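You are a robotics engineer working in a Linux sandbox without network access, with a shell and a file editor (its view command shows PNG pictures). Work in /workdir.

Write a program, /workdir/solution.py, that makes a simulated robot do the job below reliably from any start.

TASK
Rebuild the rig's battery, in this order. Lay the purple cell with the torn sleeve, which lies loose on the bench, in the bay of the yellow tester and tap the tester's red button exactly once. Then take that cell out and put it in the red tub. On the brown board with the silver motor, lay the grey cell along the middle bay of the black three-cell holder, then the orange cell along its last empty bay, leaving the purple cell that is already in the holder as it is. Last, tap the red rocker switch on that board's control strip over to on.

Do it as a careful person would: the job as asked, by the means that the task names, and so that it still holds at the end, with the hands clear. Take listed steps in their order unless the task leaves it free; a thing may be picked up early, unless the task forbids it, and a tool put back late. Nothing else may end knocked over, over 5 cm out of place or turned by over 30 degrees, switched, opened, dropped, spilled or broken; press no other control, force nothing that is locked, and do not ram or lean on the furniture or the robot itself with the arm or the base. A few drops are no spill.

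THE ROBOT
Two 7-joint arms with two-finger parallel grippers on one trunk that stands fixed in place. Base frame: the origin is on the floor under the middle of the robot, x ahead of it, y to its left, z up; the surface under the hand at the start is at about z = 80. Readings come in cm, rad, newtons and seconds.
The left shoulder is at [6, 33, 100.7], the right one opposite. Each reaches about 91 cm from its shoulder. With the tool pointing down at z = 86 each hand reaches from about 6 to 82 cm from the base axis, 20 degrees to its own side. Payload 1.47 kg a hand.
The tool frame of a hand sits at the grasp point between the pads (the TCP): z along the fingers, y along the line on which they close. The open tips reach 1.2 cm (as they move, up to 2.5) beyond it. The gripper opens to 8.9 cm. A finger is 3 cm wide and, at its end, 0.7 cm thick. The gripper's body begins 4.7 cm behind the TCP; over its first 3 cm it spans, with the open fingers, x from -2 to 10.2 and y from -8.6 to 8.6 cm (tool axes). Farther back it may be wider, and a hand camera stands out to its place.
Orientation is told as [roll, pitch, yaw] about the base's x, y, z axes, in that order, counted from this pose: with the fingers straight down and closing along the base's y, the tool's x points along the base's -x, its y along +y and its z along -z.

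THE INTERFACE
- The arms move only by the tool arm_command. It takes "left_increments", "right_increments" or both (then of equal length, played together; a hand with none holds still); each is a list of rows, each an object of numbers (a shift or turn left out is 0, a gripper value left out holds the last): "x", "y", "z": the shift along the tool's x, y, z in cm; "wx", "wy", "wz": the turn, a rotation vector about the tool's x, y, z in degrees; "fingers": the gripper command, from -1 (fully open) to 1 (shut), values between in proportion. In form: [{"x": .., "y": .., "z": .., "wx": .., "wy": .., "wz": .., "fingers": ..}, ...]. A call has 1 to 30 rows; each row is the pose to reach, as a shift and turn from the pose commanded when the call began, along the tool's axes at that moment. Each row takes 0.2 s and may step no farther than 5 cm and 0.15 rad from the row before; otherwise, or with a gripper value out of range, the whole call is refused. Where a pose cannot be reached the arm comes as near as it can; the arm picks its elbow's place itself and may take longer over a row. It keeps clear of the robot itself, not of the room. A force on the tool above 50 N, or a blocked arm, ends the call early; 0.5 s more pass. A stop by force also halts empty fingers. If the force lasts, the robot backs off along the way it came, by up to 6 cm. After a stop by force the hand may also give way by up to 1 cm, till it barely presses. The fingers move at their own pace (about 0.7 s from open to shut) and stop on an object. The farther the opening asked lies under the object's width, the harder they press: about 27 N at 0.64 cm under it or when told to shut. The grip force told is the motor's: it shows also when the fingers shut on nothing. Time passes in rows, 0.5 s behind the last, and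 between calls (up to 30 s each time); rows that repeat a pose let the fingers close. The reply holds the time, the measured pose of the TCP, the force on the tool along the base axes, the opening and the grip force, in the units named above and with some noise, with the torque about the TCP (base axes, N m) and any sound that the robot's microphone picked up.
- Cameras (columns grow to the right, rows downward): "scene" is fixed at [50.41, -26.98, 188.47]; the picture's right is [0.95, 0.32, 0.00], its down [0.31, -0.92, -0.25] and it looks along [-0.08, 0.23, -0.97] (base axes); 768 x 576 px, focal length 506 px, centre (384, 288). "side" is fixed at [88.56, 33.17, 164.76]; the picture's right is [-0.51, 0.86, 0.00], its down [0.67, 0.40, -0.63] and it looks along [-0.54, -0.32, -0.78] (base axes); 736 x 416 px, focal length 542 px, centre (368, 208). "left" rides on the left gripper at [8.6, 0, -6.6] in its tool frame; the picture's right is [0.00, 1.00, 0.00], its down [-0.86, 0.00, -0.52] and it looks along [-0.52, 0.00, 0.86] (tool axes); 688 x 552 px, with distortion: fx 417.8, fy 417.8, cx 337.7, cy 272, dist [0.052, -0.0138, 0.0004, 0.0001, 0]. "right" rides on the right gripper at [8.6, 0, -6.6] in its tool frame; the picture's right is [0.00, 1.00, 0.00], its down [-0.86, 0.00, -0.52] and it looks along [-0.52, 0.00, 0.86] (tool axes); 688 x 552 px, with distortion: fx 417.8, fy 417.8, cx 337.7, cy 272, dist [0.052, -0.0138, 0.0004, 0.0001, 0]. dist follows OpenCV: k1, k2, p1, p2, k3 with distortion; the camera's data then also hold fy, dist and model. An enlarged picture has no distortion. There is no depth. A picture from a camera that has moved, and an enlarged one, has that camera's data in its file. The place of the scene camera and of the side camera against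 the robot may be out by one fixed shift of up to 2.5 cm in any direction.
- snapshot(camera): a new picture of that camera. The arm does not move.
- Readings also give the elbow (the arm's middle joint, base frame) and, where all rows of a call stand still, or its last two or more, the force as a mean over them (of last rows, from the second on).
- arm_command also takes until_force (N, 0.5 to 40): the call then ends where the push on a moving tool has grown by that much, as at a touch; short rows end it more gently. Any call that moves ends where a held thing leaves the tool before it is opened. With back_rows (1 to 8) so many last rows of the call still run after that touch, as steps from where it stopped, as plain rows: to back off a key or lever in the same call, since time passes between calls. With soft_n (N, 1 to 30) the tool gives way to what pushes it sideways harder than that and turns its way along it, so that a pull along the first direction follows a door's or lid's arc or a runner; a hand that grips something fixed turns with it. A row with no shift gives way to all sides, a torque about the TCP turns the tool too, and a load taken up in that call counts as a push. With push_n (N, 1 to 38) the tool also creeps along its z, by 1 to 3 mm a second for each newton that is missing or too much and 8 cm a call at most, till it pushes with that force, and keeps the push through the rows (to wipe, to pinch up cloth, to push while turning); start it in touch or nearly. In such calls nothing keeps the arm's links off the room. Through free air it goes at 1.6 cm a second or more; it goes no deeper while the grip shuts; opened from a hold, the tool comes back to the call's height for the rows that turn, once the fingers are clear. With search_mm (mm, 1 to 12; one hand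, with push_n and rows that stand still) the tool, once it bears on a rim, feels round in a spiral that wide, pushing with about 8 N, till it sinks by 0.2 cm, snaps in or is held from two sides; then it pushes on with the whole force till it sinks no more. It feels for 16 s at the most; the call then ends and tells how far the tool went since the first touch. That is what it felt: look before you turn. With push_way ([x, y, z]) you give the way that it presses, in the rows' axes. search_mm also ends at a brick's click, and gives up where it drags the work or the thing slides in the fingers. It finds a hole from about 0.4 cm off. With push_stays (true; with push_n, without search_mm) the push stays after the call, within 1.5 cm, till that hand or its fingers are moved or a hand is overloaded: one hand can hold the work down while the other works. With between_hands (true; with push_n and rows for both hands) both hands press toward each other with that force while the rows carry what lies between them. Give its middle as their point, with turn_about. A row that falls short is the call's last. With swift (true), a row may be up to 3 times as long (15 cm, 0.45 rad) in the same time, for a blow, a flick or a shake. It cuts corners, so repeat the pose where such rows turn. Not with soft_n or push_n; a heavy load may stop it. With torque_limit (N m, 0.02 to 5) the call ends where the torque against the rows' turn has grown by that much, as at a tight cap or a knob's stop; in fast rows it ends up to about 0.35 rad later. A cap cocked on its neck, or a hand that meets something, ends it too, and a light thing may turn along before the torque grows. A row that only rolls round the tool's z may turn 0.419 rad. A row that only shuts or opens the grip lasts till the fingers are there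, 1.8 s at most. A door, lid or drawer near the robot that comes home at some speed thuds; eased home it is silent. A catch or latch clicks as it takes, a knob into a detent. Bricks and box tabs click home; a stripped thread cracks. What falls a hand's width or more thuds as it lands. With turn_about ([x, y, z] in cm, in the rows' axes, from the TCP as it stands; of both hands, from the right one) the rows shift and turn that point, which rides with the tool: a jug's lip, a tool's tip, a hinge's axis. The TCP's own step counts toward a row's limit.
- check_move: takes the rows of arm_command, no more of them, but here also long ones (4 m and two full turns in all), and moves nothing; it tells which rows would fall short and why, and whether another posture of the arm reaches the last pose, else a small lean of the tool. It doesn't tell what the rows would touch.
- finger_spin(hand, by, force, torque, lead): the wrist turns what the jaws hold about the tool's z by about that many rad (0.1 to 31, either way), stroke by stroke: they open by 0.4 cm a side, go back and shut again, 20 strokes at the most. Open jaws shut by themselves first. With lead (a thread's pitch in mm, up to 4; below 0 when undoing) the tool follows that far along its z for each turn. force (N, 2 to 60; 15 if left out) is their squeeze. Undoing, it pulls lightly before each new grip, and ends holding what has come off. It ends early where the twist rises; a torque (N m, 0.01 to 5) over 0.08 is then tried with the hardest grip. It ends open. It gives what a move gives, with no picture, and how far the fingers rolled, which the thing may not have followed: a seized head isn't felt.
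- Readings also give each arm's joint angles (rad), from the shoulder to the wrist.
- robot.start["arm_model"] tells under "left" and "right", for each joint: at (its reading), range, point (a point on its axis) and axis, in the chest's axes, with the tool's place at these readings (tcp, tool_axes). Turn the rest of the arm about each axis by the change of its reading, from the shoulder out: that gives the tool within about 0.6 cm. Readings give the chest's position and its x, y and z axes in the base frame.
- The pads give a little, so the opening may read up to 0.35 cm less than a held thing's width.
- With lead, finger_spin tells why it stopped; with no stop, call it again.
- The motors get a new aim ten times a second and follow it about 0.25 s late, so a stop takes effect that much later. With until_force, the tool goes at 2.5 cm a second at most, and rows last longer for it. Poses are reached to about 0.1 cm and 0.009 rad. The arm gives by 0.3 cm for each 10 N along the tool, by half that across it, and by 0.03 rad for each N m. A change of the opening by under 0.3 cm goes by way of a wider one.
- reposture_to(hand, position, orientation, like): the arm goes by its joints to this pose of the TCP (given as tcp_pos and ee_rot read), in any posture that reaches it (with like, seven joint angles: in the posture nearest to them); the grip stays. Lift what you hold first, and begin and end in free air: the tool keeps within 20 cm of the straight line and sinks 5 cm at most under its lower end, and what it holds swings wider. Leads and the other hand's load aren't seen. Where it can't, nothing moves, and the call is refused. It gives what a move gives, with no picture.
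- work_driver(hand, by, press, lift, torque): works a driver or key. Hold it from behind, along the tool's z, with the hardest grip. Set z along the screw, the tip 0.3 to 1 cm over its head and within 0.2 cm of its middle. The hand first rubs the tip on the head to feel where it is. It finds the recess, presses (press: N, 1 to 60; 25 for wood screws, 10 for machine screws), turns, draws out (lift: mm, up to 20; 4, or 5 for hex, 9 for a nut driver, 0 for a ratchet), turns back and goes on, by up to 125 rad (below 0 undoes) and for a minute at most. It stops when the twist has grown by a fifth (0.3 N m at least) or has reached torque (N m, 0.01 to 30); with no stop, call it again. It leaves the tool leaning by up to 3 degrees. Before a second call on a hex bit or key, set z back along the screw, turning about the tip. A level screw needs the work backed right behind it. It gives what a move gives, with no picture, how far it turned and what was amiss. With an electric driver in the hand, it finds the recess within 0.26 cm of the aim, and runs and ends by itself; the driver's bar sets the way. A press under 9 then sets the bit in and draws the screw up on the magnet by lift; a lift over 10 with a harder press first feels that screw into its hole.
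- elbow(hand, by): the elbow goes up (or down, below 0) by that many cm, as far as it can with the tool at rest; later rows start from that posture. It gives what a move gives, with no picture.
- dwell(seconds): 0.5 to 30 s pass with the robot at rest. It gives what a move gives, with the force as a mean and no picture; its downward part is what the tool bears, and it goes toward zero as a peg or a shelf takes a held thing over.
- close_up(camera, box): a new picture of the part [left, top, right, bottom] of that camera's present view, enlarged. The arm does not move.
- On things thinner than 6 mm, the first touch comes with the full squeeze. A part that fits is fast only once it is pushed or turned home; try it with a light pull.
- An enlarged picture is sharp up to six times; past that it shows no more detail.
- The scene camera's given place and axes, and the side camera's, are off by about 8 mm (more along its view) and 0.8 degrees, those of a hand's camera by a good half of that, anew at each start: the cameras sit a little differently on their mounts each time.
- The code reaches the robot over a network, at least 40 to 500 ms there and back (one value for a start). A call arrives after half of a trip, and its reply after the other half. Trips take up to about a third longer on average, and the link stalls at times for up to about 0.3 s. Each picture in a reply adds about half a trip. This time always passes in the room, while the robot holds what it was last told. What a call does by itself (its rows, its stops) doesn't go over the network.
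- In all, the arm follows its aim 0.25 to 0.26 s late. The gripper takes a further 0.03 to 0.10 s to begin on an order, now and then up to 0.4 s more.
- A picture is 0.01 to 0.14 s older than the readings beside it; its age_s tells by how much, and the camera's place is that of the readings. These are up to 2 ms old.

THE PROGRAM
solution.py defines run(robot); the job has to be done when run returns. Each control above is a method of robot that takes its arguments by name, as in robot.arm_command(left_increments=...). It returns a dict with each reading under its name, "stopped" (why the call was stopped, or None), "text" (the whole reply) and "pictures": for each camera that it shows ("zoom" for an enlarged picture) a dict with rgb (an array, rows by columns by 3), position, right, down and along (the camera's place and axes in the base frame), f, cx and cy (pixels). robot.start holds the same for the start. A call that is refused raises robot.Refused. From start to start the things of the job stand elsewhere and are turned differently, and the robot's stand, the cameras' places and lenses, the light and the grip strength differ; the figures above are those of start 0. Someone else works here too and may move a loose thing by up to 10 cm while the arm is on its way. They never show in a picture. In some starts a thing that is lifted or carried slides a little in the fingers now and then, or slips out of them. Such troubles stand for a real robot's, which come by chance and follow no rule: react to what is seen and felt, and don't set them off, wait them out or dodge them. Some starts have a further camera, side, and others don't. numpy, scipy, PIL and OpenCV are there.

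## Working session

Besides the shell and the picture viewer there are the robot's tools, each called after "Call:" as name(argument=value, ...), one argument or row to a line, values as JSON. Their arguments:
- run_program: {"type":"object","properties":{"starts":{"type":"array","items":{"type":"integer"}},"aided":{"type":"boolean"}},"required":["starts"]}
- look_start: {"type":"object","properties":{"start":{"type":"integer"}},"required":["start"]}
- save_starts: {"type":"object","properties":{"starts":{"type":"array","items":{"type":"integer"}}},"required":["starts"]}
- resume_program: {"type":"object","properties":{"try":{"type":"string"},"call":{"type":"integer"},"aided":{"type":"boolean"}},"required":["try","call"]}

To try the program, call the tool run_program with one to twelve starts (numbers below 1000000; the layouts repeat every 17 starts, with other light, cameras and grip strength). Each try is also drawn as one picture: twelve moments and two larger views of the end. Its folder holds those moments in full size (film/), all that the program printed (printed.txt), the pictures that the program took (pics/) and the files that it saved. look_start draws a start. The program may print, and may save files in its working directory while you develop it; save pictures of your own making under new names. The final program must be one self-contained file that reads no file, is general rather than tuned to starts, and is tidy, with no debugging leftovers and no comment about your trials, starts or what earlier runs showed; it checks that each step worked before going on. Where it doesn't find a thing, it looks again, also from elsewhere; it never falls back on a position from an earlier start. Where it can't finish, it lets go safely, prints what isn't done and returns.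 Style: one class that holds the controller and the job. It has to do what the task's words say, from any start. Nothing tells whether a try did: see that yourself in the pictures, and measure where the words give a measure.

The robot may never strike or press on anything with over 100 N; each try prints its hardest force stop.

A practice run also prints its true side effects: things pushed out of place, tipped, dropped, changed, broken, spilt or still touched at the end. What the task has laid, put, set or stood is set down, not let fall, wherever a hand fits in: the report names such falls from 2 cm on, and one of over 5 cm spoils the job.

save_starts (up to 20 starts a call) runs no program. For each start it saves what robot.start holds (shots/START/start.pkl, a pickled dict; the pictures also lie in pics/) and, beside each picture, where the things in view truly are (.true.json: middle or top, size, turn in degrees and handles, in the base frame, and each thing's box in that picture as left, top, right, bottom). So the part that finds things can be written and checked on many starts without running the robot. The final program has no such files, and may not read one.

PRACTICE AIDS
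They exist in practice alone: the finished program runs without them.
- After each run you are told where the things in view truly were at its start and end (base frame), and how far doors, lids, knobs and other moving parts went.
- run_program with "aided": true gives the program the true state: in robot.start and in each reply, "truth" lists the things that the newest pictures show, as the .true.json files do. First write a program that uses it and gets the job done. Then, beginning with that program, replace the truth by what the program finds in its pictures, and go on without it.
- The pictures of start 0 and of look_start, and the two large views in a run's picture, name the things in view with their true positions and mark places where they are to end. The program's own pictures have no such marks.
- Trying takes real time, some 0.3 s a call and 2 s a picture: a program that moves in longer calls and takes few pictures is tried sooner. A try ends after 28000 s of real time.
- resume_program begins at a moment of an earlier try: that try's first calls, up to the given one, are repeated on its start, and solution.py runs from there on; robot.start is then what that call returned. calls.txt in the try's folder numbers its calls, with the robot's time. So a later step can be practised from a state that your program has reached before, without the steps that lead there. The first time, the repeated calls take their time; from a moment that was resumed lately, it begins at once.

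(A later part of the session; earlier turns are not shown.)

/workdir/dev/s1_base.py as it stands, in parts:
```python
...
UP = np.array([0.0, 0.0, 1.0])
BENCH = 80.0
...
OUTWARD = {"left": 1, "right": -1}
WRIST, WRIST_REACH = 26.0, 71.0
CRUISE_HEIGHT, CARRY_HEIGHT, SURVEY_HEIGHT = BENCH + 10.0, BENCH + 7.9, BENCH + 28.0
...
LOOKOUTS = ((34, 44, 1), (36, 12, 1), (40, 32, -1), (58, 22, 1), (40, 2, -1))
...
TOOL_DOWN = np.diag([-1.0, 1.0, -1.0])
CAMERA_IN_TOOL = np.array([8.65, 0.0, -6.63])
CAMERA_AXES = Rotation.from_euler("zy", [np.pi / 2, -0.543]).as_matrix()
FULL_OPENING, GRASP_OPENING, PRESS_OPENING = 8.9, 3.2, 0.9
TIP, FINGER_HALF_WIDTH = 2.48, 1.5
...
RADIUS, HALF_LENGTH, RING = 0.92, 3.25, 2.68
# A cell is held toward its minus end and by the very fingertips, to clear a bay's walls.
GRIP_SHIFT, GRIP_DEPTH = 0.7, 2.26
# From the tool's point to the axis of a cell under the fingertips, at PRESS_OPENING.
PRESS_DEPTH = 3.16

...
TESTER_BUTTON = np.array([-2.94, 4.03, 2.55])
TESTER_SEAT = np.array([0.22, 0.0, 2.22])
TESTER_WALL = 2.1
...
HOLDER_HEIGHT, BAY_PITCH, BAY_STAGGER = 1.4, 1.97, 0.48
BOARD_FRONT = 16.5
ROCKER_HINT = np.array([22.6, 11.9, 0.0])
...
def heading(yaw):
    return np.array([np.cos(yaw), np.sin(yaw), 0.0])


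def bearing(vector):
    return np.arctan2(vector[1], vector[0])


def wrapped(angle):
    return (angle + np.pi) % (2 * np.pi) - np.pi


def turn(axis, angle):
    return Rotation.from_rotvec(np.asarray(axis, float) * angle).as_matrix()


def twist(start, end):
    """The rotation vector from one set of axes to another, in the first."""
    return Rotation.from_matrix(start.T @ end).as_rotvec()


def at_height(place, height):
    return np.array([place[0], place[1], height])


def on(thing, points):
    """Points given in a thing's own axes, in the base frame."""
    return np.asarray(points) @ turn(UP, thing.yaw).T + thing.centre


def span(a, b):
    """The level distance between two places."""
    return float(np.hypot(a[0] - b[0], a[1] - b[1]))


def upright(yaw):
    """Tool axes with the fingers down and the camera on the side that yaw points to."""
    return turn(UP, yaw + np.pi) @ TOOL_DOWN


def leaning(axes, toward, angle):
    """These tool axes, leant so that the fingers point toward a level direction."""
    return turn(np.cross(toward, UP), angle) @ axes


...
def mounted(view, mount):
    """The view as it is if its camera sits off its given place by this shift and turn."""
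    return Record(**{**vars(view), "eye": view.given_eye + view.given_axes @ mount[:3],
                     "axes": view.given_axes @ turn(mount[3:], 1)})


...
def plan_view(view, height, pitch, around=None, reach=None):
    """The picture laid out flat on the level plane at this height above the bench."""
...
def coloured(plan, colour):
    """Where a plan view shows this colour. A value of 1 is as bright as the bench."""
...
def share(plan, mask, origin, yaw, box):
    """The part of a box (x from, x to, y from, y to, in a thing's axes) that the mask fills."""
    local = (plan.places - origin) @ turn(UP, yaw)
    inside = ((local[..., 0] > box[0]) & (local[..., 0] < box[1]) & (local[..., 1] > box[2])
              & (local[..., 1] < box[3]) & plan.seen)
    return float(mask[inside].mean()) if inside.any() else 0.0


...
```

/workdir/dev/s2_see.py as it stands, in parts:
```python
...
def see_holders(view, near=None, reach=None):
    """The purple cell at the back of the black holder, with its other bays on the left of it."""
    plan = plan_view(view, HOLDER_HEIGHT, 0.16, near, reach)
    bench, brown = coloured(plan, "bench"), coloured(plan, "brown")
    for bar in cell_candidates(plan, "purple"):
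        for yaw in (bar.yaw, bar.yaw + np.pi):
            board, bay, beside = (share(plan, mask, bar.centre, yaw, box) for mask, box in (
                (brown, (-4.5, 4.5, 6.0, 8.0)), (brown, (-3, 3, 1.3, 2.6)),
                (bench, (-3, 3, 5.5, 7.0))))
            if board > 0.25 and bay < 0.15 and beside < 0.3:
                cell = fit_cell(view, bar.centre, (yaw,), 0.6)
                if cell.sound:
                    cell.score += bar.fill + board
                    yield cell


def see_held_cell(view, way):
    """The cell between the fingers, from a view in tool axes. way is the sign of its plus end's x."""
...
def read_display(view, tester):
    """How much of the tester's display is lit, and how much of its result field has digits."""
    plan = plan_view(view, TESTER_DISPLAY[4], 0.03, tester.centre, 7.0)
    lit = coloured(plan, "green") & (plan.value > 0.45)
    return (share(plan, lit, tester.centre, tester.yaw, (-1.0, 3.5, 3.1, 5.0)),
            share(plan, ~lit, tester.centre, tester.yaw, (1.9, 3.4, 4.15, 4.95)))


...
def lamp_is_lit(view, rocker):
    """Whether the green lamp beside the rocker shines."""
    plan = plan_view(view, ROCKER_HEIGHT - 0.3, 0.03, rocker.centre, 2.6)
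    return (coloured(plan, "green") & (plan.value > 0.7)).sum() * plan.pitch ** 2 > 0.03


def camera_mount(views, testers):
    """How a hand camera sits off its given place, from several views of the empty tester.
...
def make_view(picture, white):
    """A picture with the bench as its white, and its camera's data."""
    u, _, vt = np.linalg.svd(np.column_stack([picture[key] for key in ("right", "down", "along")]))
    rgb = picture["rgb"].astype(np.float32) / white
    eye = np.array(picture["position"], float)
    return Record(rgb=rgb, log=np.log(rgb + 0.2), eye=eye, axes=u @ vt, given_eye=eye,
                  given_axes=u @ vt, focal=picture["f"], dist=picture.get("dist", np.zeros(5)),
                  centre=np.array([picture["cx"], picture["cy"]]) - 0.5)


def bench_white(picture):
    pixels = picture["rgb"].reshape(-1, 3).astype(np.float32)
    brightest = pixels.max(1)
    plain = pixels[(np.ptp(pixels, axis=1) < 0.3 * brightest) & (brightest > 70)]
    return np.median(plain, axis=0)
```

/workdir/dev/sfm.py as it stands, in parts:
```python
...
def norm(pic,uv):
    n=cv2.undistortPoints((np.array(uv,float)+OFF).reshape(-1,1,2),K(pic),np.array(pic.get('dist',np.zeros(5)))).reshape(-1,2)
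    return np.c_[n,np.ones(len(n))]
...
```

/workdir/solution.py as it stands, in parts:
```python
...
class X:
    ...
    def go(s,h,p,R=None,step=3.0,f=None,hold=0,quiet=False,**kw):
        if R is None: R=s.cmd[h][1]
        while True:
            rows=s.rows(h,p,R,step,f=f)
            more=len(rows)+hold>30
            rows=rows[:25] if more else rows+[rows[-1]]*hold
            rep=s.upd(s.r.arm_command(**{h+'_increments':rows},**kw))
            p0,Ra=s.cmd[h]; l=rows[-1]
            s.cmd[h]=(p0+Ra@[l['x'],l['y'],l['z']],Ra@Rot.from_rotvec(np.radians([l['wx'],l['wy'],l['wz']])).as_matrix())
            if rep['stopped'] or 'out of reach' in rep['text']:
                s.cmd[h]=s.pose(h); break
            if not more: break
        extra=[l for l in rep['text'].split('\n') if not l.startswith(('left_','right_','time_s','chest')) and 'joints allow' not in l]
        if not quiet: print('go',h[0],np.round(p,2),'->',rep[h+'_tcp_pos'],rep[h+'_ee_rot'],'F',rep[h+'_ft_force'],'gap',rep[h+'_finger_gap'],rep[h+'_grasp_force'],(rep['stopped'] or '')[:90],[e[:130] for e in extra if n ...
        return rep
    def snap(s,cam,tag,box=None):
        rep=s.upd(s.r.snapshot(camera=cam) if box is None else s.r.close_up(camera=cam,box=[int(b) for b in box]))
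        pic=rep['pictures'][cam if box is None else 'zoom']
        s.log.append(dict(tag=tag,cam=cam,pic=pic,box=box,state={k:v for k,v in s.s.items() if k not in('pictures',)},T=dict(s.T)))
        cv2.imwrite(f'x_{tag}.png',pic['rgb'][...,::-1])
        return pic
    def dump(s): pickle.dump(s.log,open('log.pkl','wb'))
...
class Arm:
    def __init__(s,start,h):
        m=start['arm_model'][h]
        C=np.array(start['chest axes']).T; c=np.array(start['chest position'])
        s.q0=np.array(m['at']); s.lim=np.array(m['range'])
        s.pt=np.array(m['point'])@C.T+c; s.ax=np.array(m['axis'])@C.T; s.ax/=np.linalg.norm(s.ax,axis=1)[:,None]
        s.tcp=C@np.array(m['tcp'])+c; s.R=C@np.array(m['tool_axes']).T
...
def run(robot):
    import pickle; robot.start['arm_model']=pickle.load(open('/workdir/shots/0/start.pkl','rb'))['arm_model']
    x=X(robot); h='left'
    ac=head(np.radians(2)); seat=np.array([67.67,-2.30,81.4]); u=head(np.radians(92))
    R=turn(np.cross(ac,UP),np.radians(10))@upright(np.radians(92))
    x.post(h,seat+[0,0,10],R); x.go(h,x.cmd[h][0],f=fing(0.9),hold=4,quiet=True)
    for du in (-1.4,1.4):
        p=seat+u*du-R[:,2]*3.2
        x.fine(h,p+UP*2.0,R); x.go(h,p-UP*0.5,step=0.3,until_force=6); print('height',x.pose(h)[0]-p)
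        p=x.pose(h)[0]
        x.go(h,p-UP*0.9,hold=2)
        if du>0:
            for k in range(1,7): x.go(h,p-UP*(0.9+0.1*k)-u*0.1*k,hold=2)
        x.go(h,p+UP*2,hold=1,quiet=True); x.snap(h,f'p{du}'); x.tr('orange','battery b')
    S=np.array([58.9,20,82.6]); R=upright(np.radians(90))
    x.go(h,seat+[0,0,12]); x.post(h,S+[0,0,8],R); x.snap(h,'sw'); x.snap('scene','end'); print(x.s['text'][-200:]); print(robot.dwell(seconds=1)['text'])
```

```bash
cd /workdir/dev; cat > s3_job.py <<'EOF'
def facing(thing, way):
    """The yaw of a hand whose camera is at a thing's plus end (way 1) or minus end (way -1)."""
    return thing.yaw + (way < 0) * np.pi


def tester_bay(tester):
    """rest: how high over its seat a held cell is when the fingertips land beside the bay."""
    return Record(centre=on(tester, TESTER_SEAT), yaw=tester.yaw, rest=0.1, lean=0.0)


def holder_bay(index, holder):
    """The cells alternate in direction. A slight lean takes one finger over the neighbour."""
    odd = index % 2
    return Record(centre=on(holder, [-BAY_STAGGER * odd, BAY_PITCH * index, 0.0]),
                  yaw=holder.yaw + np.pi * odd, rest=0.8, lean=0.18)


def best_of(things):
    return max(things, key=lambda thing: thing.score, default=None)


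class BatteryJob:
    """The controller and the job. One hand works at a time while the other rests aside.

    A step that goes wrong raises RuntimeError, and is begun again with empty hands.
    """

    def __init__(self, robot):
        start = robot.start
        self.robot, self.reading = robot, start
        self.aim = {hand: self.pose(hand) for hand in OUTWARD}
        self.shoulder = {hand: np.dot(start["arm_model"][hand]["point"][0], start["chest axes"])
                         + start["chest position"] for hand in OUTWARD}
        self.whites = {camera: bench_white(picture) for camera, picture in start["pictures"].items()}
        self.overview = [make_view(picture, self.whites[camera])
                         for camera, picture in start["pictures"].items()]
        self.mounts, self.eye_errors = {}, {hand: [] for hand in OUTWARD}
        self.finders = {"tester": see_testers, "holder": see_holders, "tub": see_tubs}
        self.finders.update({f"{colour} cell": partial(see_loose_cells, colour)
                             for colour in ("purple", "grey", "orange")})
        self.known, self.leads, self.doubts = {}, {}, []
        self.hand = self.held = self.view = None
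        self.brought, self.tapped = set(), False

    # Moving

    def pose(self, hand):
        axes = Rotation.from_euler("xyz", self.reading[f"{hand}_ee_rot"]).as_matrix() @ TOOL_DOWN
        return np.array(self.reading[f"{hand}_tcp_pos"], float), axes

    def opening(self):
        return self.reading[f"{self.hand}_finger_gap"]

    def wrist(self, hand, place, yaw):
        """About where the last joint stands when the hand is at this place and yaw."""
        return wrapped(OUTWARD[hand] * (yaw - bearing(place - self.shoulder[hand])))

    def easier_way(self, *things):
        """The end of these things at which the camera leaves the wrist the most room."""
        return min((1, -1), key=lambda way: max(
            abs(self.wrist(self.hand, thing.centre, facing(thing, way))) for thing in things))

    def reaches(self, hand, place, axes):
        return np.linalg.norm(place - WRIST * axes[:, 2] - self.shoulder[hand]) < WRIST_REACH

    def nearer_hand(self, place):
        return min(OUTWARD, key=lambda hand: span(place, self.shoulder[hand]))

    def play(self, poses, opening=None, **options):
        """One call through these poses. Tells whether it ended at a touch that was asked for."""
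        origin, frame = self.aim[self.hand]
        rows = []
        for place, axes in poses:
            values = np.r_[(place - origin) @ frame, np.degrees(twist(frame, axes))]
            rows.append(dict(zip(("x", "y", "z", "wx", "wy", "wz"), values.tolist())))
            if opening is not None:
                rows[-1]["fingers"] = 1 - 2 * opening / FULL_OPENING
        self.reading = self.robot.arm_command(**{f"{self.hand}_increments": rows}, **options)
        trouble = self.reading["stopped"] or ("out of reach" in self.reading["text"] and "out of reach")
        self.aim[self.hand] = self.pose(self.hand) if trouble else poses[-1]
        if self.held and self.opening() < 1.4:
            name, self.held = self.held.name, None
            self.leads[name] = Record(centre=at_height(self.pose(self.hand)[0], BENCH), score=9.0)
            raise RuntimeError(f"the {name} slipped out of the fingers")
        if trouble and not ("until_force" in options and "as was asked" in trouble):
            raise RuntimeError(f"the {self.hand} arm stopped: {trouble}")
        return bool(trouble)

    def move(self, *path, pace=3.0, opening=None, **options):
        """Goes straight from pose to pose, by so many cm a row. Tells whether it ended at a touch."""
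        poses = []
        for (start, frame), (end, axes) in zip((self.aim[self.hand], *path), path):
            swing = twist(frame, axes)
            count = int(max(np.linalg.norm(end - start) / pace, np.linalg.norm(swing) / 0.12)) + 1
            poses += [(start + (end - start) * part, frame @ turn(swing, part))
                      for part in np.arange(1, count + 1) / count]
        poses.append(poses[-1])
        return any(self.play(poses[first:first + 24], opening, **options)
                   for first in range(0, len(poses), 24))

    def shift(self, by, **options):
        place, axes = self.aim[self.hand]
        return self.move((place + by, axes), **options)

    def set_fingers(self, opening):
        self.play([self.aim[self.hand]] * 4, opening)

    def settle(self, place, axes):
        """Goes to a pose in free air, and makes up for what the arm misses it by."""
        for _ in range(3):
            self.move((place, axes), pace=2.0)
            self.aim[self.hand] = at, frame = self.pose(self.hand)
            if np.abs(at - place).max() < 0.06 and np.abs(twist(frame, axes)).max() < 0.008:
                return

    def touch(self, depth, force):
        """Goes down till the hand meets something, and gives the tool's height there."""
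        self.shift(-depth * UP, pace=0.3, until_force=force)
        return self.pose(self.hand)[0][2]

    def travel(self, place, axes, opening=None):
        """Goes over what stands on the bench to a pose, turning the way that the wrist allows."""
        start, frame = self.aim[self.hand]
        level = CARRY_HEIGHT if self.held else CRUISE_HEIGHT
        first, last = (at_height(end, max(end[2], level)) for end in (start, place))
        if not self.reaches(self.hand, last, axes):
            raise RuntimeError(f"a place is out of the {self.hand} arm's reach")
        shoulder, yaw = self.shoulder[self.hand], bearing(axes[:, 0])
        roll = self.wrist(self.hand, place, yaw) - self.reading[f"{self.hand}_joint angles"][6]
        about = OUTWARD[self.hand] * roll + bearing(place - shoulder) - bearing(start - shoulder)
        total = about + wrapped(yaw - bearing(frame[:, 0]) - about)
        tilt = twist(frame, turn(UP, -total) @ axes)
        count = int(abs(total)) + 1
        path = [(first + (last - first) * part, turn(UP, total * part) @ frame @ turn(tilt, part))
                for part in np.arange(count + 1) / count]
        if opening is not None and start[2] < level - 0.5:
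            self.move(path.pop(0))
        self.move(*path, (place, axes), opening=opening)

    def lookout(self, hand, index):
        x, y, side = LOOKOUTS[index]
        place = np.array([x, y * OUTWARD[hand], SURVEY_HEIGHT])
        return place, upright(side * OUTWARD[hand] * np.pi / 2)

    def use(self, hand):
        """Sends the working hand to rest, unless it is this one, and goes on with this one."""
        if self.hand not in (None, hand):
            self.travel(*self.lookout(self.hand, 0))
        self.hand = hand

    def stow(self, hand):
        """Brings an arm from free air to its resting place, with the elbow up and the wrist free."""
        place, axes = self.lookout(hand, 0)
        swing = -OUTWARD[hand] * bearing(place - self.shoulder[hand])
        posture = [swing, -0.6, 0.0, 2.3, 0.0, 1.4, self.wrist(hand, place, bearing(axes[:, 0]))]
        orientation = Rotation.from_matrix(axes @ TOOL_DOWN).as_euler("xyz")
        self.reading = self.robot.reposture_to(hand=hand, position=place.tolist(),
                                               orientation=orientation.tolist(),
                                               like=[float(angle) for angle in posture])
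        self.aim[hand] = self.pose(hand)

    # Looking

    def look(self, camera):
        self.reading = self.robot.snapshot(camera=camera)
        view = make_view(self.reading["pictures"][camera], self.whites[camera])
        if camera in OUTWARD:
            place, axes = self.pose(camera)
            self.eye_errors[camera].append(view.eye - place - axes @ CAMERA_IN_TOOL)
            view.given_eye = view.eye - np.mean(self.eye_errors[camera], axis=0)
            view = mounted(view, self.mounts.get(camera, np.zeros(6)))
        self.view = view
        return view

    def look_down_on(self, name, place):
        """Looks for a thing round this place, from high above it."""
        outward = bearing(place - self.shoulder[self.hand])
        yaw = bearing(self.aim[self.hand][1][:, 0])
        yaw = outward + np.clip(wrapped(yaw - outward), -2.0, 2.0)
        over = at_height(place + 2.5 * heading(yaw), BENCH + 20.0)
        while not self.reaches(self.hand, over, upright(yaw)):
            over -= heading(outward)
        self.travel(over, upright(yaw))
        return best_of(self.finders[name](self.look(self.hand), near=place, reach=16.0))

    def survey(self):
        self.use(None)
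        return [self.look(camera) for camera in self.whites]

    def wide_views(self):
        """Pictures of the bench: those in hand, then new ones from ever more places."""
        yield self.overview
        self.overview = self.survey()
        yield self.overview
        for hand, index in itertools.product(OUTWARD, range(1, len(LOOKOUTS))):
            self.use(hand)
            self.travel(*self.lookout(hand, index), opening=FULL_OPENING)
            yield [self.look(hand)]

    def locate(self, name):
        """Where a thing was last seen. If that isn't known, follows up hints till one holds."""
        if name in self.known:
            return self.known[name]
        tried = []
        for views in self.wide_views():
            hints = [hint for view in views for hint in self.finders[name](view)]
            hints += [self.leads.pop(name)] if name in self.leads else []
            hints.sort(key=lambda hint: sum(span(hint.centre, place) < 3 for place in self.doubts)
                       - hint.score)
            limit = len(tried) + 2
            for hint in hints:
                hand = self.nearer_hand(hint.centre)
                if (len(tried) < limit and all(span(hint.centre, place) > 4 for place in tried)
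                        and span(hint.centre, self.shoulder[hand]) < (72 if "cell" in name else 82)):
                    tried.append(hint.centre)
                    self.use(hand)
                    thing = self.look_down_on(name, hint.centre)
                    if thing:
                        self.known[name] = thing
                        return thing
        raise RuntimeError(f"the {name} is nowhere to be seen")

    def home_in(self, name, viewpoint, opening=None):
        """Goes to viewpoint(thing) till a picture from there shows the thing where it was expected."""
        thing = self.known[name]
        for _ in range(4):
            self.travel(*viewpoint(thing), opening=opening)
            seen = best_of(self.finders[name](self.look(self.hand), near=thing.centre, reach=14.0))
            there = (seen and span(seen.centre, thing.centre) < 1.0
                     and abs(np.sin(seen.yaw - thing.yaw)) < 0.2)
            thing = seen or self.look_down_on(name, thing.centre)
            if not thing:
                break
            self.known[name] = thing
            if there:
                return thing
        self.doubts.append(self.known.pop(name).centre)
        raise RuntimeError(f"lost sight of the {name}")

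    def shows(self, colour, thing, box):
        """How much of a box round a thing has this colour in the last picture."""
        plan = plan_view(self.view, thing.centre[2] - BENCH, 0.1, thing.centre, 8.0)
        return share(plan, coloured(plan, colour), thing.centre, thing.yaw, box)

    def measure_grip(self):
        """Finds in the last picture how the held cell lies in the fingers."""
        view = Record(**{**vars(self.view), "given_eye": CAMERA_IN_TOOL, "given_axes": CAMERA_AXES})
        grip = see_held_cell(mounted(view, self.mounts[self.hand]), self.held.way)
        if (grip.score < 0.4 or abs(grip.pitch) > 0.09 or abs(grip.centre[2] - GRIP_DEPTH) > 0.28
                or abs(grip.centre[0] - self.held.way * GRIP_SHIFT) > 0.9):
            raise RuntimeError(f"the {self.held.name} lies badly in the fingers")
        return grip

    # Handling cells

    def grip(self):
        self.set_fingers(0.0)
        if not 1.55 < self.opening() < 2.15:
            raise RuntimeError("the fingers did not close on a cell")

    def pick_up(self, name, goal):
        """Takes a loose cell with the hand that suits both it and the place where it is to go."""
        cell = self.locate(name)
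        self.use(min(OUTWARD, key=lambda hand: max(span(cell.centre, self.shoulder[hand]) + 15,
                                                   span(goal.centre, self.shoulder[hand]))))

        def viewpoint(cell):
            return (at_height(on(cell, [-GRIP_SHIFT, 0, 0]), CRUISE_HEIGHT),
                    upright(facing(cell, self.easier_way(cell, goal))))

        cell = self.home_in(name, viewpoint, GRASP_OPENING)
        over, axes = viewpoint(cell)
        self.travel(at_height(over, BENCH + TIP + 2.6), axes)
        ground = self.touch(3.2, 3.0) - TIP
        if abs(ground - BENCH) > 0.5:
            raise RuntimeError(f"the fingers met something beside the {name}")
        self.settle(at_height(over, ground + RADIUS + GRIP_DEPTH), axes)
        self.grip()
        self.held = Record(name=name, way=self.easier_way(cell, goal), spare=self.known.pop(name))
        self.held.spare.pose = at_height(over, CARRY_HEIGHT), axes
        self.shift((CARRY_HEIGHT - self.aim[self.hand][0][2]) * UP, pace=1.5)

    def set_down(self):
        """Lowers the held cell till it bears on the bench or the tub's floor, and lets it go."""
        self.shift((BENCH + 5.4 - self.aim[self.hand][0][2]) * UP, pace=0.5, until_force=4.0)
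        if self.touch(self.aim[self.hand][0][2] - BENCH - TIP, 3.0) > BENCH + 5.0:
            raise RuntimeError(f"something is in the way of the {self.held.name}")
        self.held = None
        self.set_fingers(GRASP_OPENING)
        self.shift((CRUISE_HEIGHT - self.aim[self.hand][0][2]) * UP)

    def bay_axes(self, bay, way):
        """Tool axes for work at a bay, leant about its length no more than the reach asks for."""
        away = heading(bay.yaw + np.pi / 2)
        away *= np.sign(away @ (bay.centre - self.shoulder[self.hand]))
        pitch = turn(np.cross(UP, heading(bay.yaw)), LAY_TILT)
        for lean in np.arange(bay.lean, 0.45, 0.02):
            axes = leaning(upright(facing(bay, way)), away, lean)
            if (self.reaches(self.hand, bay.centre + 4 * UP - 2 * axes[:, 2], pitch @ axes)
                    and self.reaches(self.hand, at_height(bay.centre, CRUISE_HEIGHT), axes)):
                break
        return axes

    def over_bay(self, bay):
        """A pose from which the camera sees the tester's display or the cell in the holder."""
        axes = self.bay_axes(bay, self.held.way if self.held else self.easier_way(bay))
        place = at_height(bay.centre, CARRY_HEIGHT if self.held else CRUISE_HEIGHT)
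        aside = 6 * axes[:, 2] * [1, 1, 0] + axes[:, 0] * [1, 1, 0]
        return place - aside, axes

    def lay_in(self, bay):
        """Sets the plus end against its stud, then lowers the minus end past the spring."""
        grip, level, plus = self.measure_grip(), self.bay_axes(bay, self.held.way), heading(bay.yaw)

        def pose(back, height, tilt):
            axes = turn(np.cross(UP, plus), tilt - grip.pitch) @ level
            end = bay.centre + (HALF_LENGTH - back) * plus + height * UP
            return end - axes @ (grip.centre + HALF_LENGTH * grip.plus), axes

        self.settle(*pose(0.42, 2.4, LAY_TILT))
        if self.move(pose(0.42, 0.7, LAY_TILT), pace=0.3, until_force=7.0):
            raise RuntimeError(f"the {self.held.name} met something over its bay")
        self.move(pose(-0.08, 0.7, LAY_TILT), pose(-0.03, bay.rest - 0.7, 0.0), pace=0.2)
        self.held = None
        place, axes = self.pose(self.hand)
        self.move((place + 0.08 * UP, axes), pace=0.4)
        self.set_fingers(2.5)
        self.shift(2.6 * UP, pace=1.0)
        self.set_fingers(PRESS_OPENING)
        return level

    def press(self, bay, axes, along, drag=None):
        """Presses on the cell in a bay with the fingertips astride it, and gives its height there.

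        With drag, a cell that stays high is pressed harder and drawn that far toward the spring.
        """
        seated = on(bay, [along, 0, 0]) - PRESS_DEPTH * axes[:, 2]
        self.move((seated + 2.4 * UP, axes), opening=PRESS_OPENING)
        height = self.touch(3.4, 9.0) - seated[2]
        if drag is not None and height > 0.25:
            self.shift(-0.9 * UP, pace=0.3)
            self.shift(-0.5 * UP - drag * heading(bay.yaw), pace=0.12)
        self.move((seated + 2.4 * UP, axes))
        return height

    def straighten(self, bay, axes):
        """Draws a minus end that has strayed onto its neighbour back over the spring."""
        astride = on(bay, [-1.9, 0, bay.rest + 0.3]) - TIP * axes[:, 2]
        self.move((astride + 2.4 * UP, axes), opening=3.6)
        self.set_fingers(3.6)
        self.move((astride, axes), pace=0.3, until_force=4.0)
        self.set_fingers(1.6)
        self.shift(-0.9 * UP, pace=0.2)
        self.move(self.pose(self.hand), pace=0.4)
        self.set_fingers(2.5)
        self.shift(2.6 * UP, pace=1.0)
        self.set_fingers(PRESS_OPENING)

    def seat(self, bay, axes):
        """Presses the cell in a bay home. Tells whether there is one."""
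        for _ in range(3):
            height = self.press(bay, axes, 0.0)
            if height < 0.25:
                return height > -0.35
            if self.press(bay, axes, -1.5) > self.press(bay, axes, 1.5, drag=0.5) + 0.15:
                self.straighten(bay, axes)
                self.press(bay, axes, -1.5, drag=0.0)
        raise RuntimeError("a cell does not go home in its bay")

    def fill(self, name, station, bay_of, lane=None):
        """Brings a loose cell to its seat in a bay of the tester or the holder."""
        def viewpoint(thing):
            return self.over_bay(bay_of(thing))

        bay = bay_of(self.locate(station))
        if name in self.brought:
            self.use(self.nearer_hand(bay.centre))
            bay = bay_of(self.home_in(station, viewpoint, PRESS_OPENING))
            if self.seat(bay, self.bay_axes(bay, self.easier_way(bay))):
                return
            self.brought.remove(name)
        self.pick_up(name, bay)
        for place in lane(self.aim[self.hand][0]) if lane else ():
            self.travel(at_height(place, CARRY_HEIGHT), self.aim[self.hand][1])
        self.brought.add(name)
        bay = bay_of(self.home_in(station, viewpoint))
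        if not self.seat(bay, self.lay_in(bay)):
            raise RuntimeError(f"the {name} is not in its bay")

    def lever_out(self, bay):
        """Takes the cell out of the tester, which would come along if it were simply lifted.

        The fingertips hold the tester down by its walls and rock back, raising the plus end.
        """
        way, plus = self.easier_way(bay), heading(bay.yaw)
        axes = upright(facing(bay, way))
        grasp = at_height(on(bay, [-LEVER_SHIFT, 0, 0]), BENCH + TESTER_WALL + TIP)
        self.travel(grasp + 1.6 * UP, axes, opening=2.4)
        self.settle(grasp + 1.6 * UP, axes)
        if abs(self.touch(2.2, 3.0) - grasp[2]) > 0.3:
            raise RuntimeError("the fingers did not come down beside the cell")
        self.grip()
        place, axes = self.pose(self.hand)
        pivot = place + TIP * axes[:, 2] - FINGER_HALF_WIDTH * plus
        rocks = [turn(np.cross(plus, UP), angle) for angle in np.linspace(0, 0.32, 9)]
        self.move(*[(pivot + rock @ (place - pivot) - 1.1 * UP, rock @ axes) for rock in rocks], pace=0.3)
        self.shift(3.0 * UP, pace=0.5)
        spare = Record(centre=on(bay, [0, -6.5, 0]), yaw=bay.yaw)
        spare.pose = at_height(spare.centre, CARRY_HEIGHT), axes
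        self.held = Record(name="purple cell", way=way, spare=spare)
        self.move((at_height(place, CARRY_HEIGHT), axes))

    def tap(self, top, axes):
        """Presses once with shut fingers and comes straight back. Tells how far down it stopped."""
        start = top + (TIP + 0.9) * UP
        self.travel(start + 2.0 * UP, axes, opening=0.0)
        self.settle(start, axes)
        poses = [(start - depth * UP, axes) for depth in np.r_[np.arange(0.2, 1.9, 0.2), 0.6, -0.6]]
        if not self.play(poses, until_force=6.0, back_rows=2):
            return np.inf
        return start[2] + 1.5 - self.pose(self.hand)[0][2]

    # The steps

    def prepare(self):
        for hand in OUTWARD:
            self.stow(hand)
        self.overview += self.survey()

    def calibrate(self, hand):
        """Learns how a hand's camera sits on its mount by viewing the tester from several sides."""
        tester = self.locate("tester")
        self.use(hand)
        views, testers = [], []
        for side, pitch in ((1.4, 0.0), (0.0, 0.45), (0.0, -0.1), (-1.4, 0.0)):
            def viewpoint(tester):
                middle = on(tester, [0, 2, 2])
                yaw = bearing(middle - self.shoulder[hand]) + OUTWARD[hand] * side
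                axes = leaning(upright(yaw), heading(yaw), pitch)
                place = middle - axes @ (CAMERA_IN_TOOL + 20 * CAMERA_AXES[:, 2])
                while not self.reaches(hand, place, axes):
                    place -= heading(bearing(middle - self.shoulder[hand]))
                return place, axes

            testers.append(self.home_in("tester", viewpoint, FULL_OPENING))
            views.append(self.view)
        mount, tester, agreement = camera_mount(views, testers)
        if agreement < 0.7:
            raise RuntimeError("the views of the tester disagree")
        self.mounts[hand], self.known["tester"] = mount, tester

    def view_tester(self):
        self.locate("tester")
        return self.home_in("tester", lambda tester: self.over_bay(tester_bay(tester)))

    def test_cell(self):
        """Taps the button, and never again once a tap has been felt or its result shows."""
        self.use(self.nearer_hand(self.locate("tester").centre))
        tester = self.view_tester()
        lit, digits = read_display(self.view, tester)
        if not self.tapped and (lit < 0.3 or digits < 0.2):
            axes = upright(facing(tester, self.easier_way(tester)))
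            self.tapped = 0.05 < self.tap(on(tester, TESTER_BUTTON), axes) < 0.45
            tester = self.view_tester()
            lit, digits = read_display(self.view, tester)
        if not self.tapped and (lit < 0.3 or digits < 0.2):
            raise RuntimeError("the tap missed the button")

    def over_tub(self, tub):
        yaw = facing(tub, self.easier_way(tub))
        if self.held:
            place = at_height(tub.centre - self.held.way * 1.4 * heading(yaw), CARRY_HEIGHT)
        else:
            place = at_height(tub.centre, CRUISE_HEIGHT + 3)
        outward = heading(bearing(place - self.shoulder[self.hand]))
        for lean in np.arange(0, 0.4, 0.02):
            axes = leaning(upright(yaw), outward, lean)
            if self.reaches(self.hand, place, axes):
                break
        return place, axes

    def tub_has_cell(self):
        self.use(self.nearer_hand(self.locate("tub").centre))
        tub = self.home_in("tub", self.over_tub)
        floor = Record(centre=at_height(tub.centre, BENCH + 1.5), yaw=tub.yaw)
        return self.shows("purple", floor, (-5.5, 5.5, -4.5, 4.5)) > 0.03

    def bin_cell(self):
        tub = self.locate("tub")
        self.locate("tester")
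        self.use(self.nearer_hand(tub.centre))
        bay = tester_bay(self.view_tester())
        if self.shows("purple", bay, (-2.5, 2.5, -0.6, 0.6)) > 0.3:
            self.lever_out(bay)
        elif self.tub_has_cell():
            return
        else:
            self.pick_up("purple cell", tub)
        self.move(self.over_tub(self.home_in("tub", self.over_tub)))
        self.set_down()
        if not self.tub_has_cell():
            raise RuntimeError("the purple cell is not in the tub")

    def fill_holder(self, name, index):
        holder = self.locate("holder")

        def lane(start):
            """Places that lead round the control strip, over the bare bench in front of the board."""
            along, across, _ = (start - holder.centre) @ turn(UP, holder.yaw)
            front = BOARD_FRONT + 4.0
            return on(holder, [[along, front, 0], [0, front, 0]][int(across > front):])

        self.fill(name, "holder", partial(holder_bay, index), lane)

    def switch_on(self):
        """The rocker's side for on is the one toward the back of the board."""
        holder = self.locate("holder")
        hint = on(holder, ROCKER_HINT)
        self.finders["rocker"] = partial(see_rockers, near=hint, reach=12.0)
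        self.leads["rocker"] = Record(centre=hint, score=9.0)
        self.use(self.nearer_hand(self.locate("rocker").centre))
        axes = upright(holder.yaw)

        def viewpoint(rocker):
            return at_height(rocker.centre - 2.5 * heading(holder.yaw), CRUISE_HEIGHT), axes

        rocker = self.home_in("rocker", viewpoint, 0.0)
        if not lamp_is_lit(self.view, rocker):
            self.tap(rocker.centre + 0.9 * heading(holder.yaw - np.pi / 2), axes)
            rocker = self.home_in("rocker", viewpoint)
        if not lamp_is_lit(self.view, rocker):
            raise RuntimeError("the lamp beside the rocker stays dark")

    def recover(self):
        """Puts a held cell down on the bench, lets go and draws the arm back."""
        if self.hand is None:
            return
        if self.held:
            name, spare = self.held.name, self.held.spare
            self.travel(*spare.pose)
            self.set_down()
            self.known[name] = spare
            self.brought.discard(name)
        elif 1.4 < self.opening() < 2.3:
            self.set_fingers(2.6)
        place, axes = self.pose(self.hand)
        self.move((at_height(place, max(place[2], CRUISE_HEIGHT)), axes))
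        place, axes = self.aim[self.hand]
        self.move((place + (self.lookout(self.hand, 0)[0] - place) * 0.5, axes))
        self.stow(self.hand)
        self.hand = None

    def attempt(self, step, tries):
        for _ in range(tries):
            try:
                step()
                return True
            except (RuntimeError, self.robot.Refused) as trouble:
                print(f"Setback: {trouble}")
                if step != self.recover:
                    self.attempt(self.recover, 3)
        return False

    def run(self):
        steps = [
            ("look over the bench", self.prepare),
            *((f"gauge the {hand} camera", partial(self.calibrate, hand)) for hand in OUTWARD),
            ("lay the torn cell in the tester", partial(self.fill, "purple cell", "tester", tester_bay)),
            ("tap the tester's button", self.test_cell),
            ("put the torn cell in the tub", self.bin_cell),
            ("lay the grey cell in the middle bay", partial(self.fill_holder, "grey cell", 1)),
            ("lay the orange cell in the last bay", partial(self.fill_holder, "orange cell", 2)),
            ("switch the rocker on", self.switch_on),
        ]
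        for index, (_, step) in enumerate(steps):
            if not self.attempt(step, 7):
                print("Not done: " + "; ".join(name for name, _ in steps[index:]))
                return
        self.attempt(partial(self.use, None), 2)
        print("Done.")


def run(robot):
    BatteryJob(robot).run()
EOF
python3 - <<'EOF'
s=open('s1_base.py').read()
s=s.replace('''GRIP_SHIFT, GRIP_DEPTH = 0.7, 2.26
''','''GRIP_SHIFT, GRIP_DEPTH = 0.7, 2.26
LAY_TILT, LEVER_SHIFT = 0.16, 1.7
''')
open('s1_base.py','w').write(s)
EOF
cat > hook.py <<'EOF'


# ---- development logging ----
import pickle as _pk, time as _tm
np.set_printoptions(suppress=True, precision=2, linewidth=200)
_LOG = []
def _fmt(v):
    if isinstance(v, Record):
        return '{' + ' '.join(f'{k}={_fmt(np.degrees(x) if k in ("yaw","pitch") else x)}' for k, x in vars(v).items() if k in ('centre', 'yaw', 'pitch', 'score', 'parts')) + '}'
    if isinstance(v, (float, np.floating)): return f'{v:.2f}'
    if isinstance(v, tuple): return '(' + ', '.join(_fmt(x) for x in v) + ')'
    if isinstance(v, np.ndarray) and v.ndim == 2: return 'R'
    if callable(v): return ''
    return str(v)
_J = []
def _wrap(name):
    f = getattr(BatteryJob, name)
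    def g(self, *a, **k):
        r = f(self, *a, **k)
        print(f"[{self.reading['time_s']:.0f}s #{len(_LOG)} {(self.hand or '-')[0]}] {name}", ' '.join(_fmt(x) for x in a if isinstance(x, (str, float))), '->', _fmt(r))
        return r
    setattr(BatteryJob, name, g)
for _n in ('look_down_on', 'home_in', 'measure_grip', 'touch', 'press', 'tap', 'shows', 'straighten'): _wrap(_n)
def _wrapf(name):
    f = globals()[name]
    def g(*a, **k):
        r = f(*a, **k); print('     ', name, _fmt(r) if name != 'camera_mount' else (r[0][:3], np.degrees(r[0][3:]), _fmt(r[1]), round(r[2], 2))); return r
    globals()[name] = g
for _n in ('camera_mount', 'read_display', 'lamp_is_lit', 'see_held_cell'): _wrapf(_n)
_look = BatteryJob.look
def _look2(self, camera):
    v = _look(self, camera)
    T = self.reading.get('truth') or []
    T = T['things'] if isinstance(T, dict) else T
    _LOG.append(dict(camera=camera, pic=self.reading['pictures'][camera], white=self.whites[camera], eye=v.given_eye, mount=self.mounts.get(camera), pose=self.pose(camera) if camera in OUTWARD else None, held=self.held and (self.held.name, self.held.way), truth={t['name']: t for t in T}, known={k: (t.centre, t.yaw) for k, t in self.known.items()}))
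    return v
BatteryJob.look = _look2
_play = BatteryJob.play
def _play2(self, poses, opening=None, **o):
    try:
        return _play(self, poses, opening, **o)
    finally:
        r = self.reading; h = self.hand; F = np.array(r[h + '_ft_force'])
        ex = [l for l in r['text'].split('\n') if l.startswith('heard')]
        if np.linalg.norm(F) > 4 or ex: print('        F', F, r[h + '_tcp_pos'], ex or '')
BatteryJob.play = _play2
def run(robot):
    t = _tm.process_time()
    try: BatteryJob(robot).run()
    finally:
        _pk.dump(_LOG, open('log.pkl', 'wb')); print('cpu', round(_tm.process_time() - t))
EOF
cat > mk.sh <<'EOF'
#!/bin/bash
cd /workdir/dev; cat s1_base.py s2_see.py s3_job.py > full.py
if [ "$1" = final ]; then cp full.py ../solution.py; else cat full.py hook.py $1 > ../solution.py; fi
python3 -m pyflakes full.py 2>/dev/null; python3 -c "import ast;ast.parse(open('../solution.py').read())"
EOF
chmod +x mk.sh; ./mk.sh
```

```text
(no output)
```

Call:
run_program(
  starts=[0],
  aided=true,
)

```text
start 0: the program crashed; ended at 10 s after 4 calls; force stops 0; side effects: none; picture: runs/014_start0/film.png
truly, at the start (base frame, cm): lithium cell with the torn sleeve middle [40.2, 13.4, 80.9], turned -123.0 degrees; tester bay top [48.0, -16.8, 81.3], turned -90.0 degrees; test button middle [44.1, -19.9, 82.3], slid to -0.0 (shut 0.0, open 0.2); spent cell tub middle [35.8, -45.1, 82.0], turned -19.0 degrees; grey lithium cell middle [48.6, 22.0, 80.9], turned 59.0 degrees; centre holder bay top [69.6, -2.8, 80.4], turned -88.0 degrees; orange lithium cell middle [35.0, 30.4, 80.9], turned 76.0 degrees; front holder bay top [67.6, -2.4, 80.4], turned -88.0 degrees; load switch middle [58.8, 20.0, 82.4], turned to -12.0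 degrees (shut -12.0, open 12.0); cell tester middle [45.4, -17.0, 81.5], turned -90.0 degrees; tester bay spring middle [48.0, -20.2, 82.2], slid to -0.16 (shut -0.2, open 0.1); charge switch middle [58.8, 15.5, 82.4], turned to -12.0 degrees (shut -12.0, open 12.0); speed dial middle [58.8, 10.5, 82.9], turned to 0.0 degrees (shut 0.0, open 240.0); fibreboard offcut middle [58.0, 35.0, 80.1], turned -20.0 degrees; fan test button middle [58.8, 4.8, 82.5], slid to -0.0 (shut 0.0, open 0.2); battery board middle [64.0, 8.5, 82.2], turned -90.0 degrees
truly, at the end (base frame, cm): lithium cell with the torn sleeve middle [40.2, 13.4, 80.9], turned -123.0 degrees; tester bay top [48.0, -16.8, 81.3], turned -90.0 degrees; test button middle [44.1, -19.9, 82.3], slid to -0.0 (shut 0.0, open 0.2); spent cell tub middle [35.8, -45.1, 82.0], turned -19.0 degrees; grey lithium cell middle [48.6, 22.0, 80.9], turned 59.0 degrees; centre holder bay top [69.6, -2.8, 80.4], turned -88.0 degrees; orange lithium cell middle [35.0, 30.4, 80.9], turned 76.0 degrees; front holder bay top [67.6, -2.4, 80.4], turned -88.0 degrees; load switch middle [58.8, 20.0, 82.4], turned to -12.0 degrees (shut -12.0, open 12.0); cap middle [41.5, -70.0, 92.9], turned -90.0 degrees; bottle of rinse water middle [41.5, -70.0, 86.8], turned -90.0 degrees; fibreboard offcut middle [58.0, 35.0, 80.1], turned -20.0 degrees; cell tester middle [45.4, -17.0, 81.5], turned -90.0 degrees; flux cleaning toothbrush middle [32.5, -75.0, 80.8], turned -82.0 degrees; fibreboard mounting pad middle [59.0, -26.5, 80.3], turned -98.0 degrees; wired circuit board middle [66.0, 50.0, 81.0], turned -84.0 degrees
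truly, parts that move: test button slides from 0 (shut) to 2 (open) mm: -0 at the start, -0 to -0 on the way, -0 at the end; load switch turns from -12 (shut) to 12 (open) degrees: -12 at the start, -12 to -12 on the way, -12 at the end; tester bay spring slides from -2 (shut) to 1 (open) mm: -1.6 at the start, -1.6 to -1.6 on the way, -1.6 at the end; charge switch turns from -12 (shut) to 12 (open) degrees: -12 at the start, -12 to -12 on the way, -12 at the end; speed dial turns from 0 (shut) to 240 (open) degrees: 0 at the start, 0 to 0 on the way, 0 at the end; fan test button slides from 0 (shut) to 2 (open) mm: -0 at the start, -0 to -0 on the way, -0 at the end
cpu 0
Traceback (most recent call last):
  File "solution.py", line 1096, in run
    try: BatteryJob(robot).run()
         ~~~~~~~~~~~~~~~~~~~~~^^
  File "solution.py", line 1039, in run
    if not self.attempt(step, 7):
           ~~~~~~~~~~~~^^^^^^^^^
  File "solution.py", line 1019, in attempt
    step()
    ~~~~^^
  File "solution.py", line 891, in prepare
    self.overview += self.survey()
                     ~~~~~~~~~~~^^
  File "solution.py", line 651, in survey
    return [self.look(camera) for camera in self.whites]
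            ~~~~~~~~~^^^^^^^^
  File "solution.py", line 1079, in _look2
    v = _look(self, camera)
  File "solution.py", line 631, in look
    place, axes = self.pose(camera)
                  ~~~~~~~~~^^^^^^^^
  File "solution.py", line 511, in pose
    axes = Rotation.from_euler("xyz", self.reading[f"{hand}_ee_rot"]).as_matrix() @ TOOL_DOWN
                                      ~~~~~~~~~~~~^^^^^^^^^^^^^^^^^^
KeyError: 'right_ee_rot'
```

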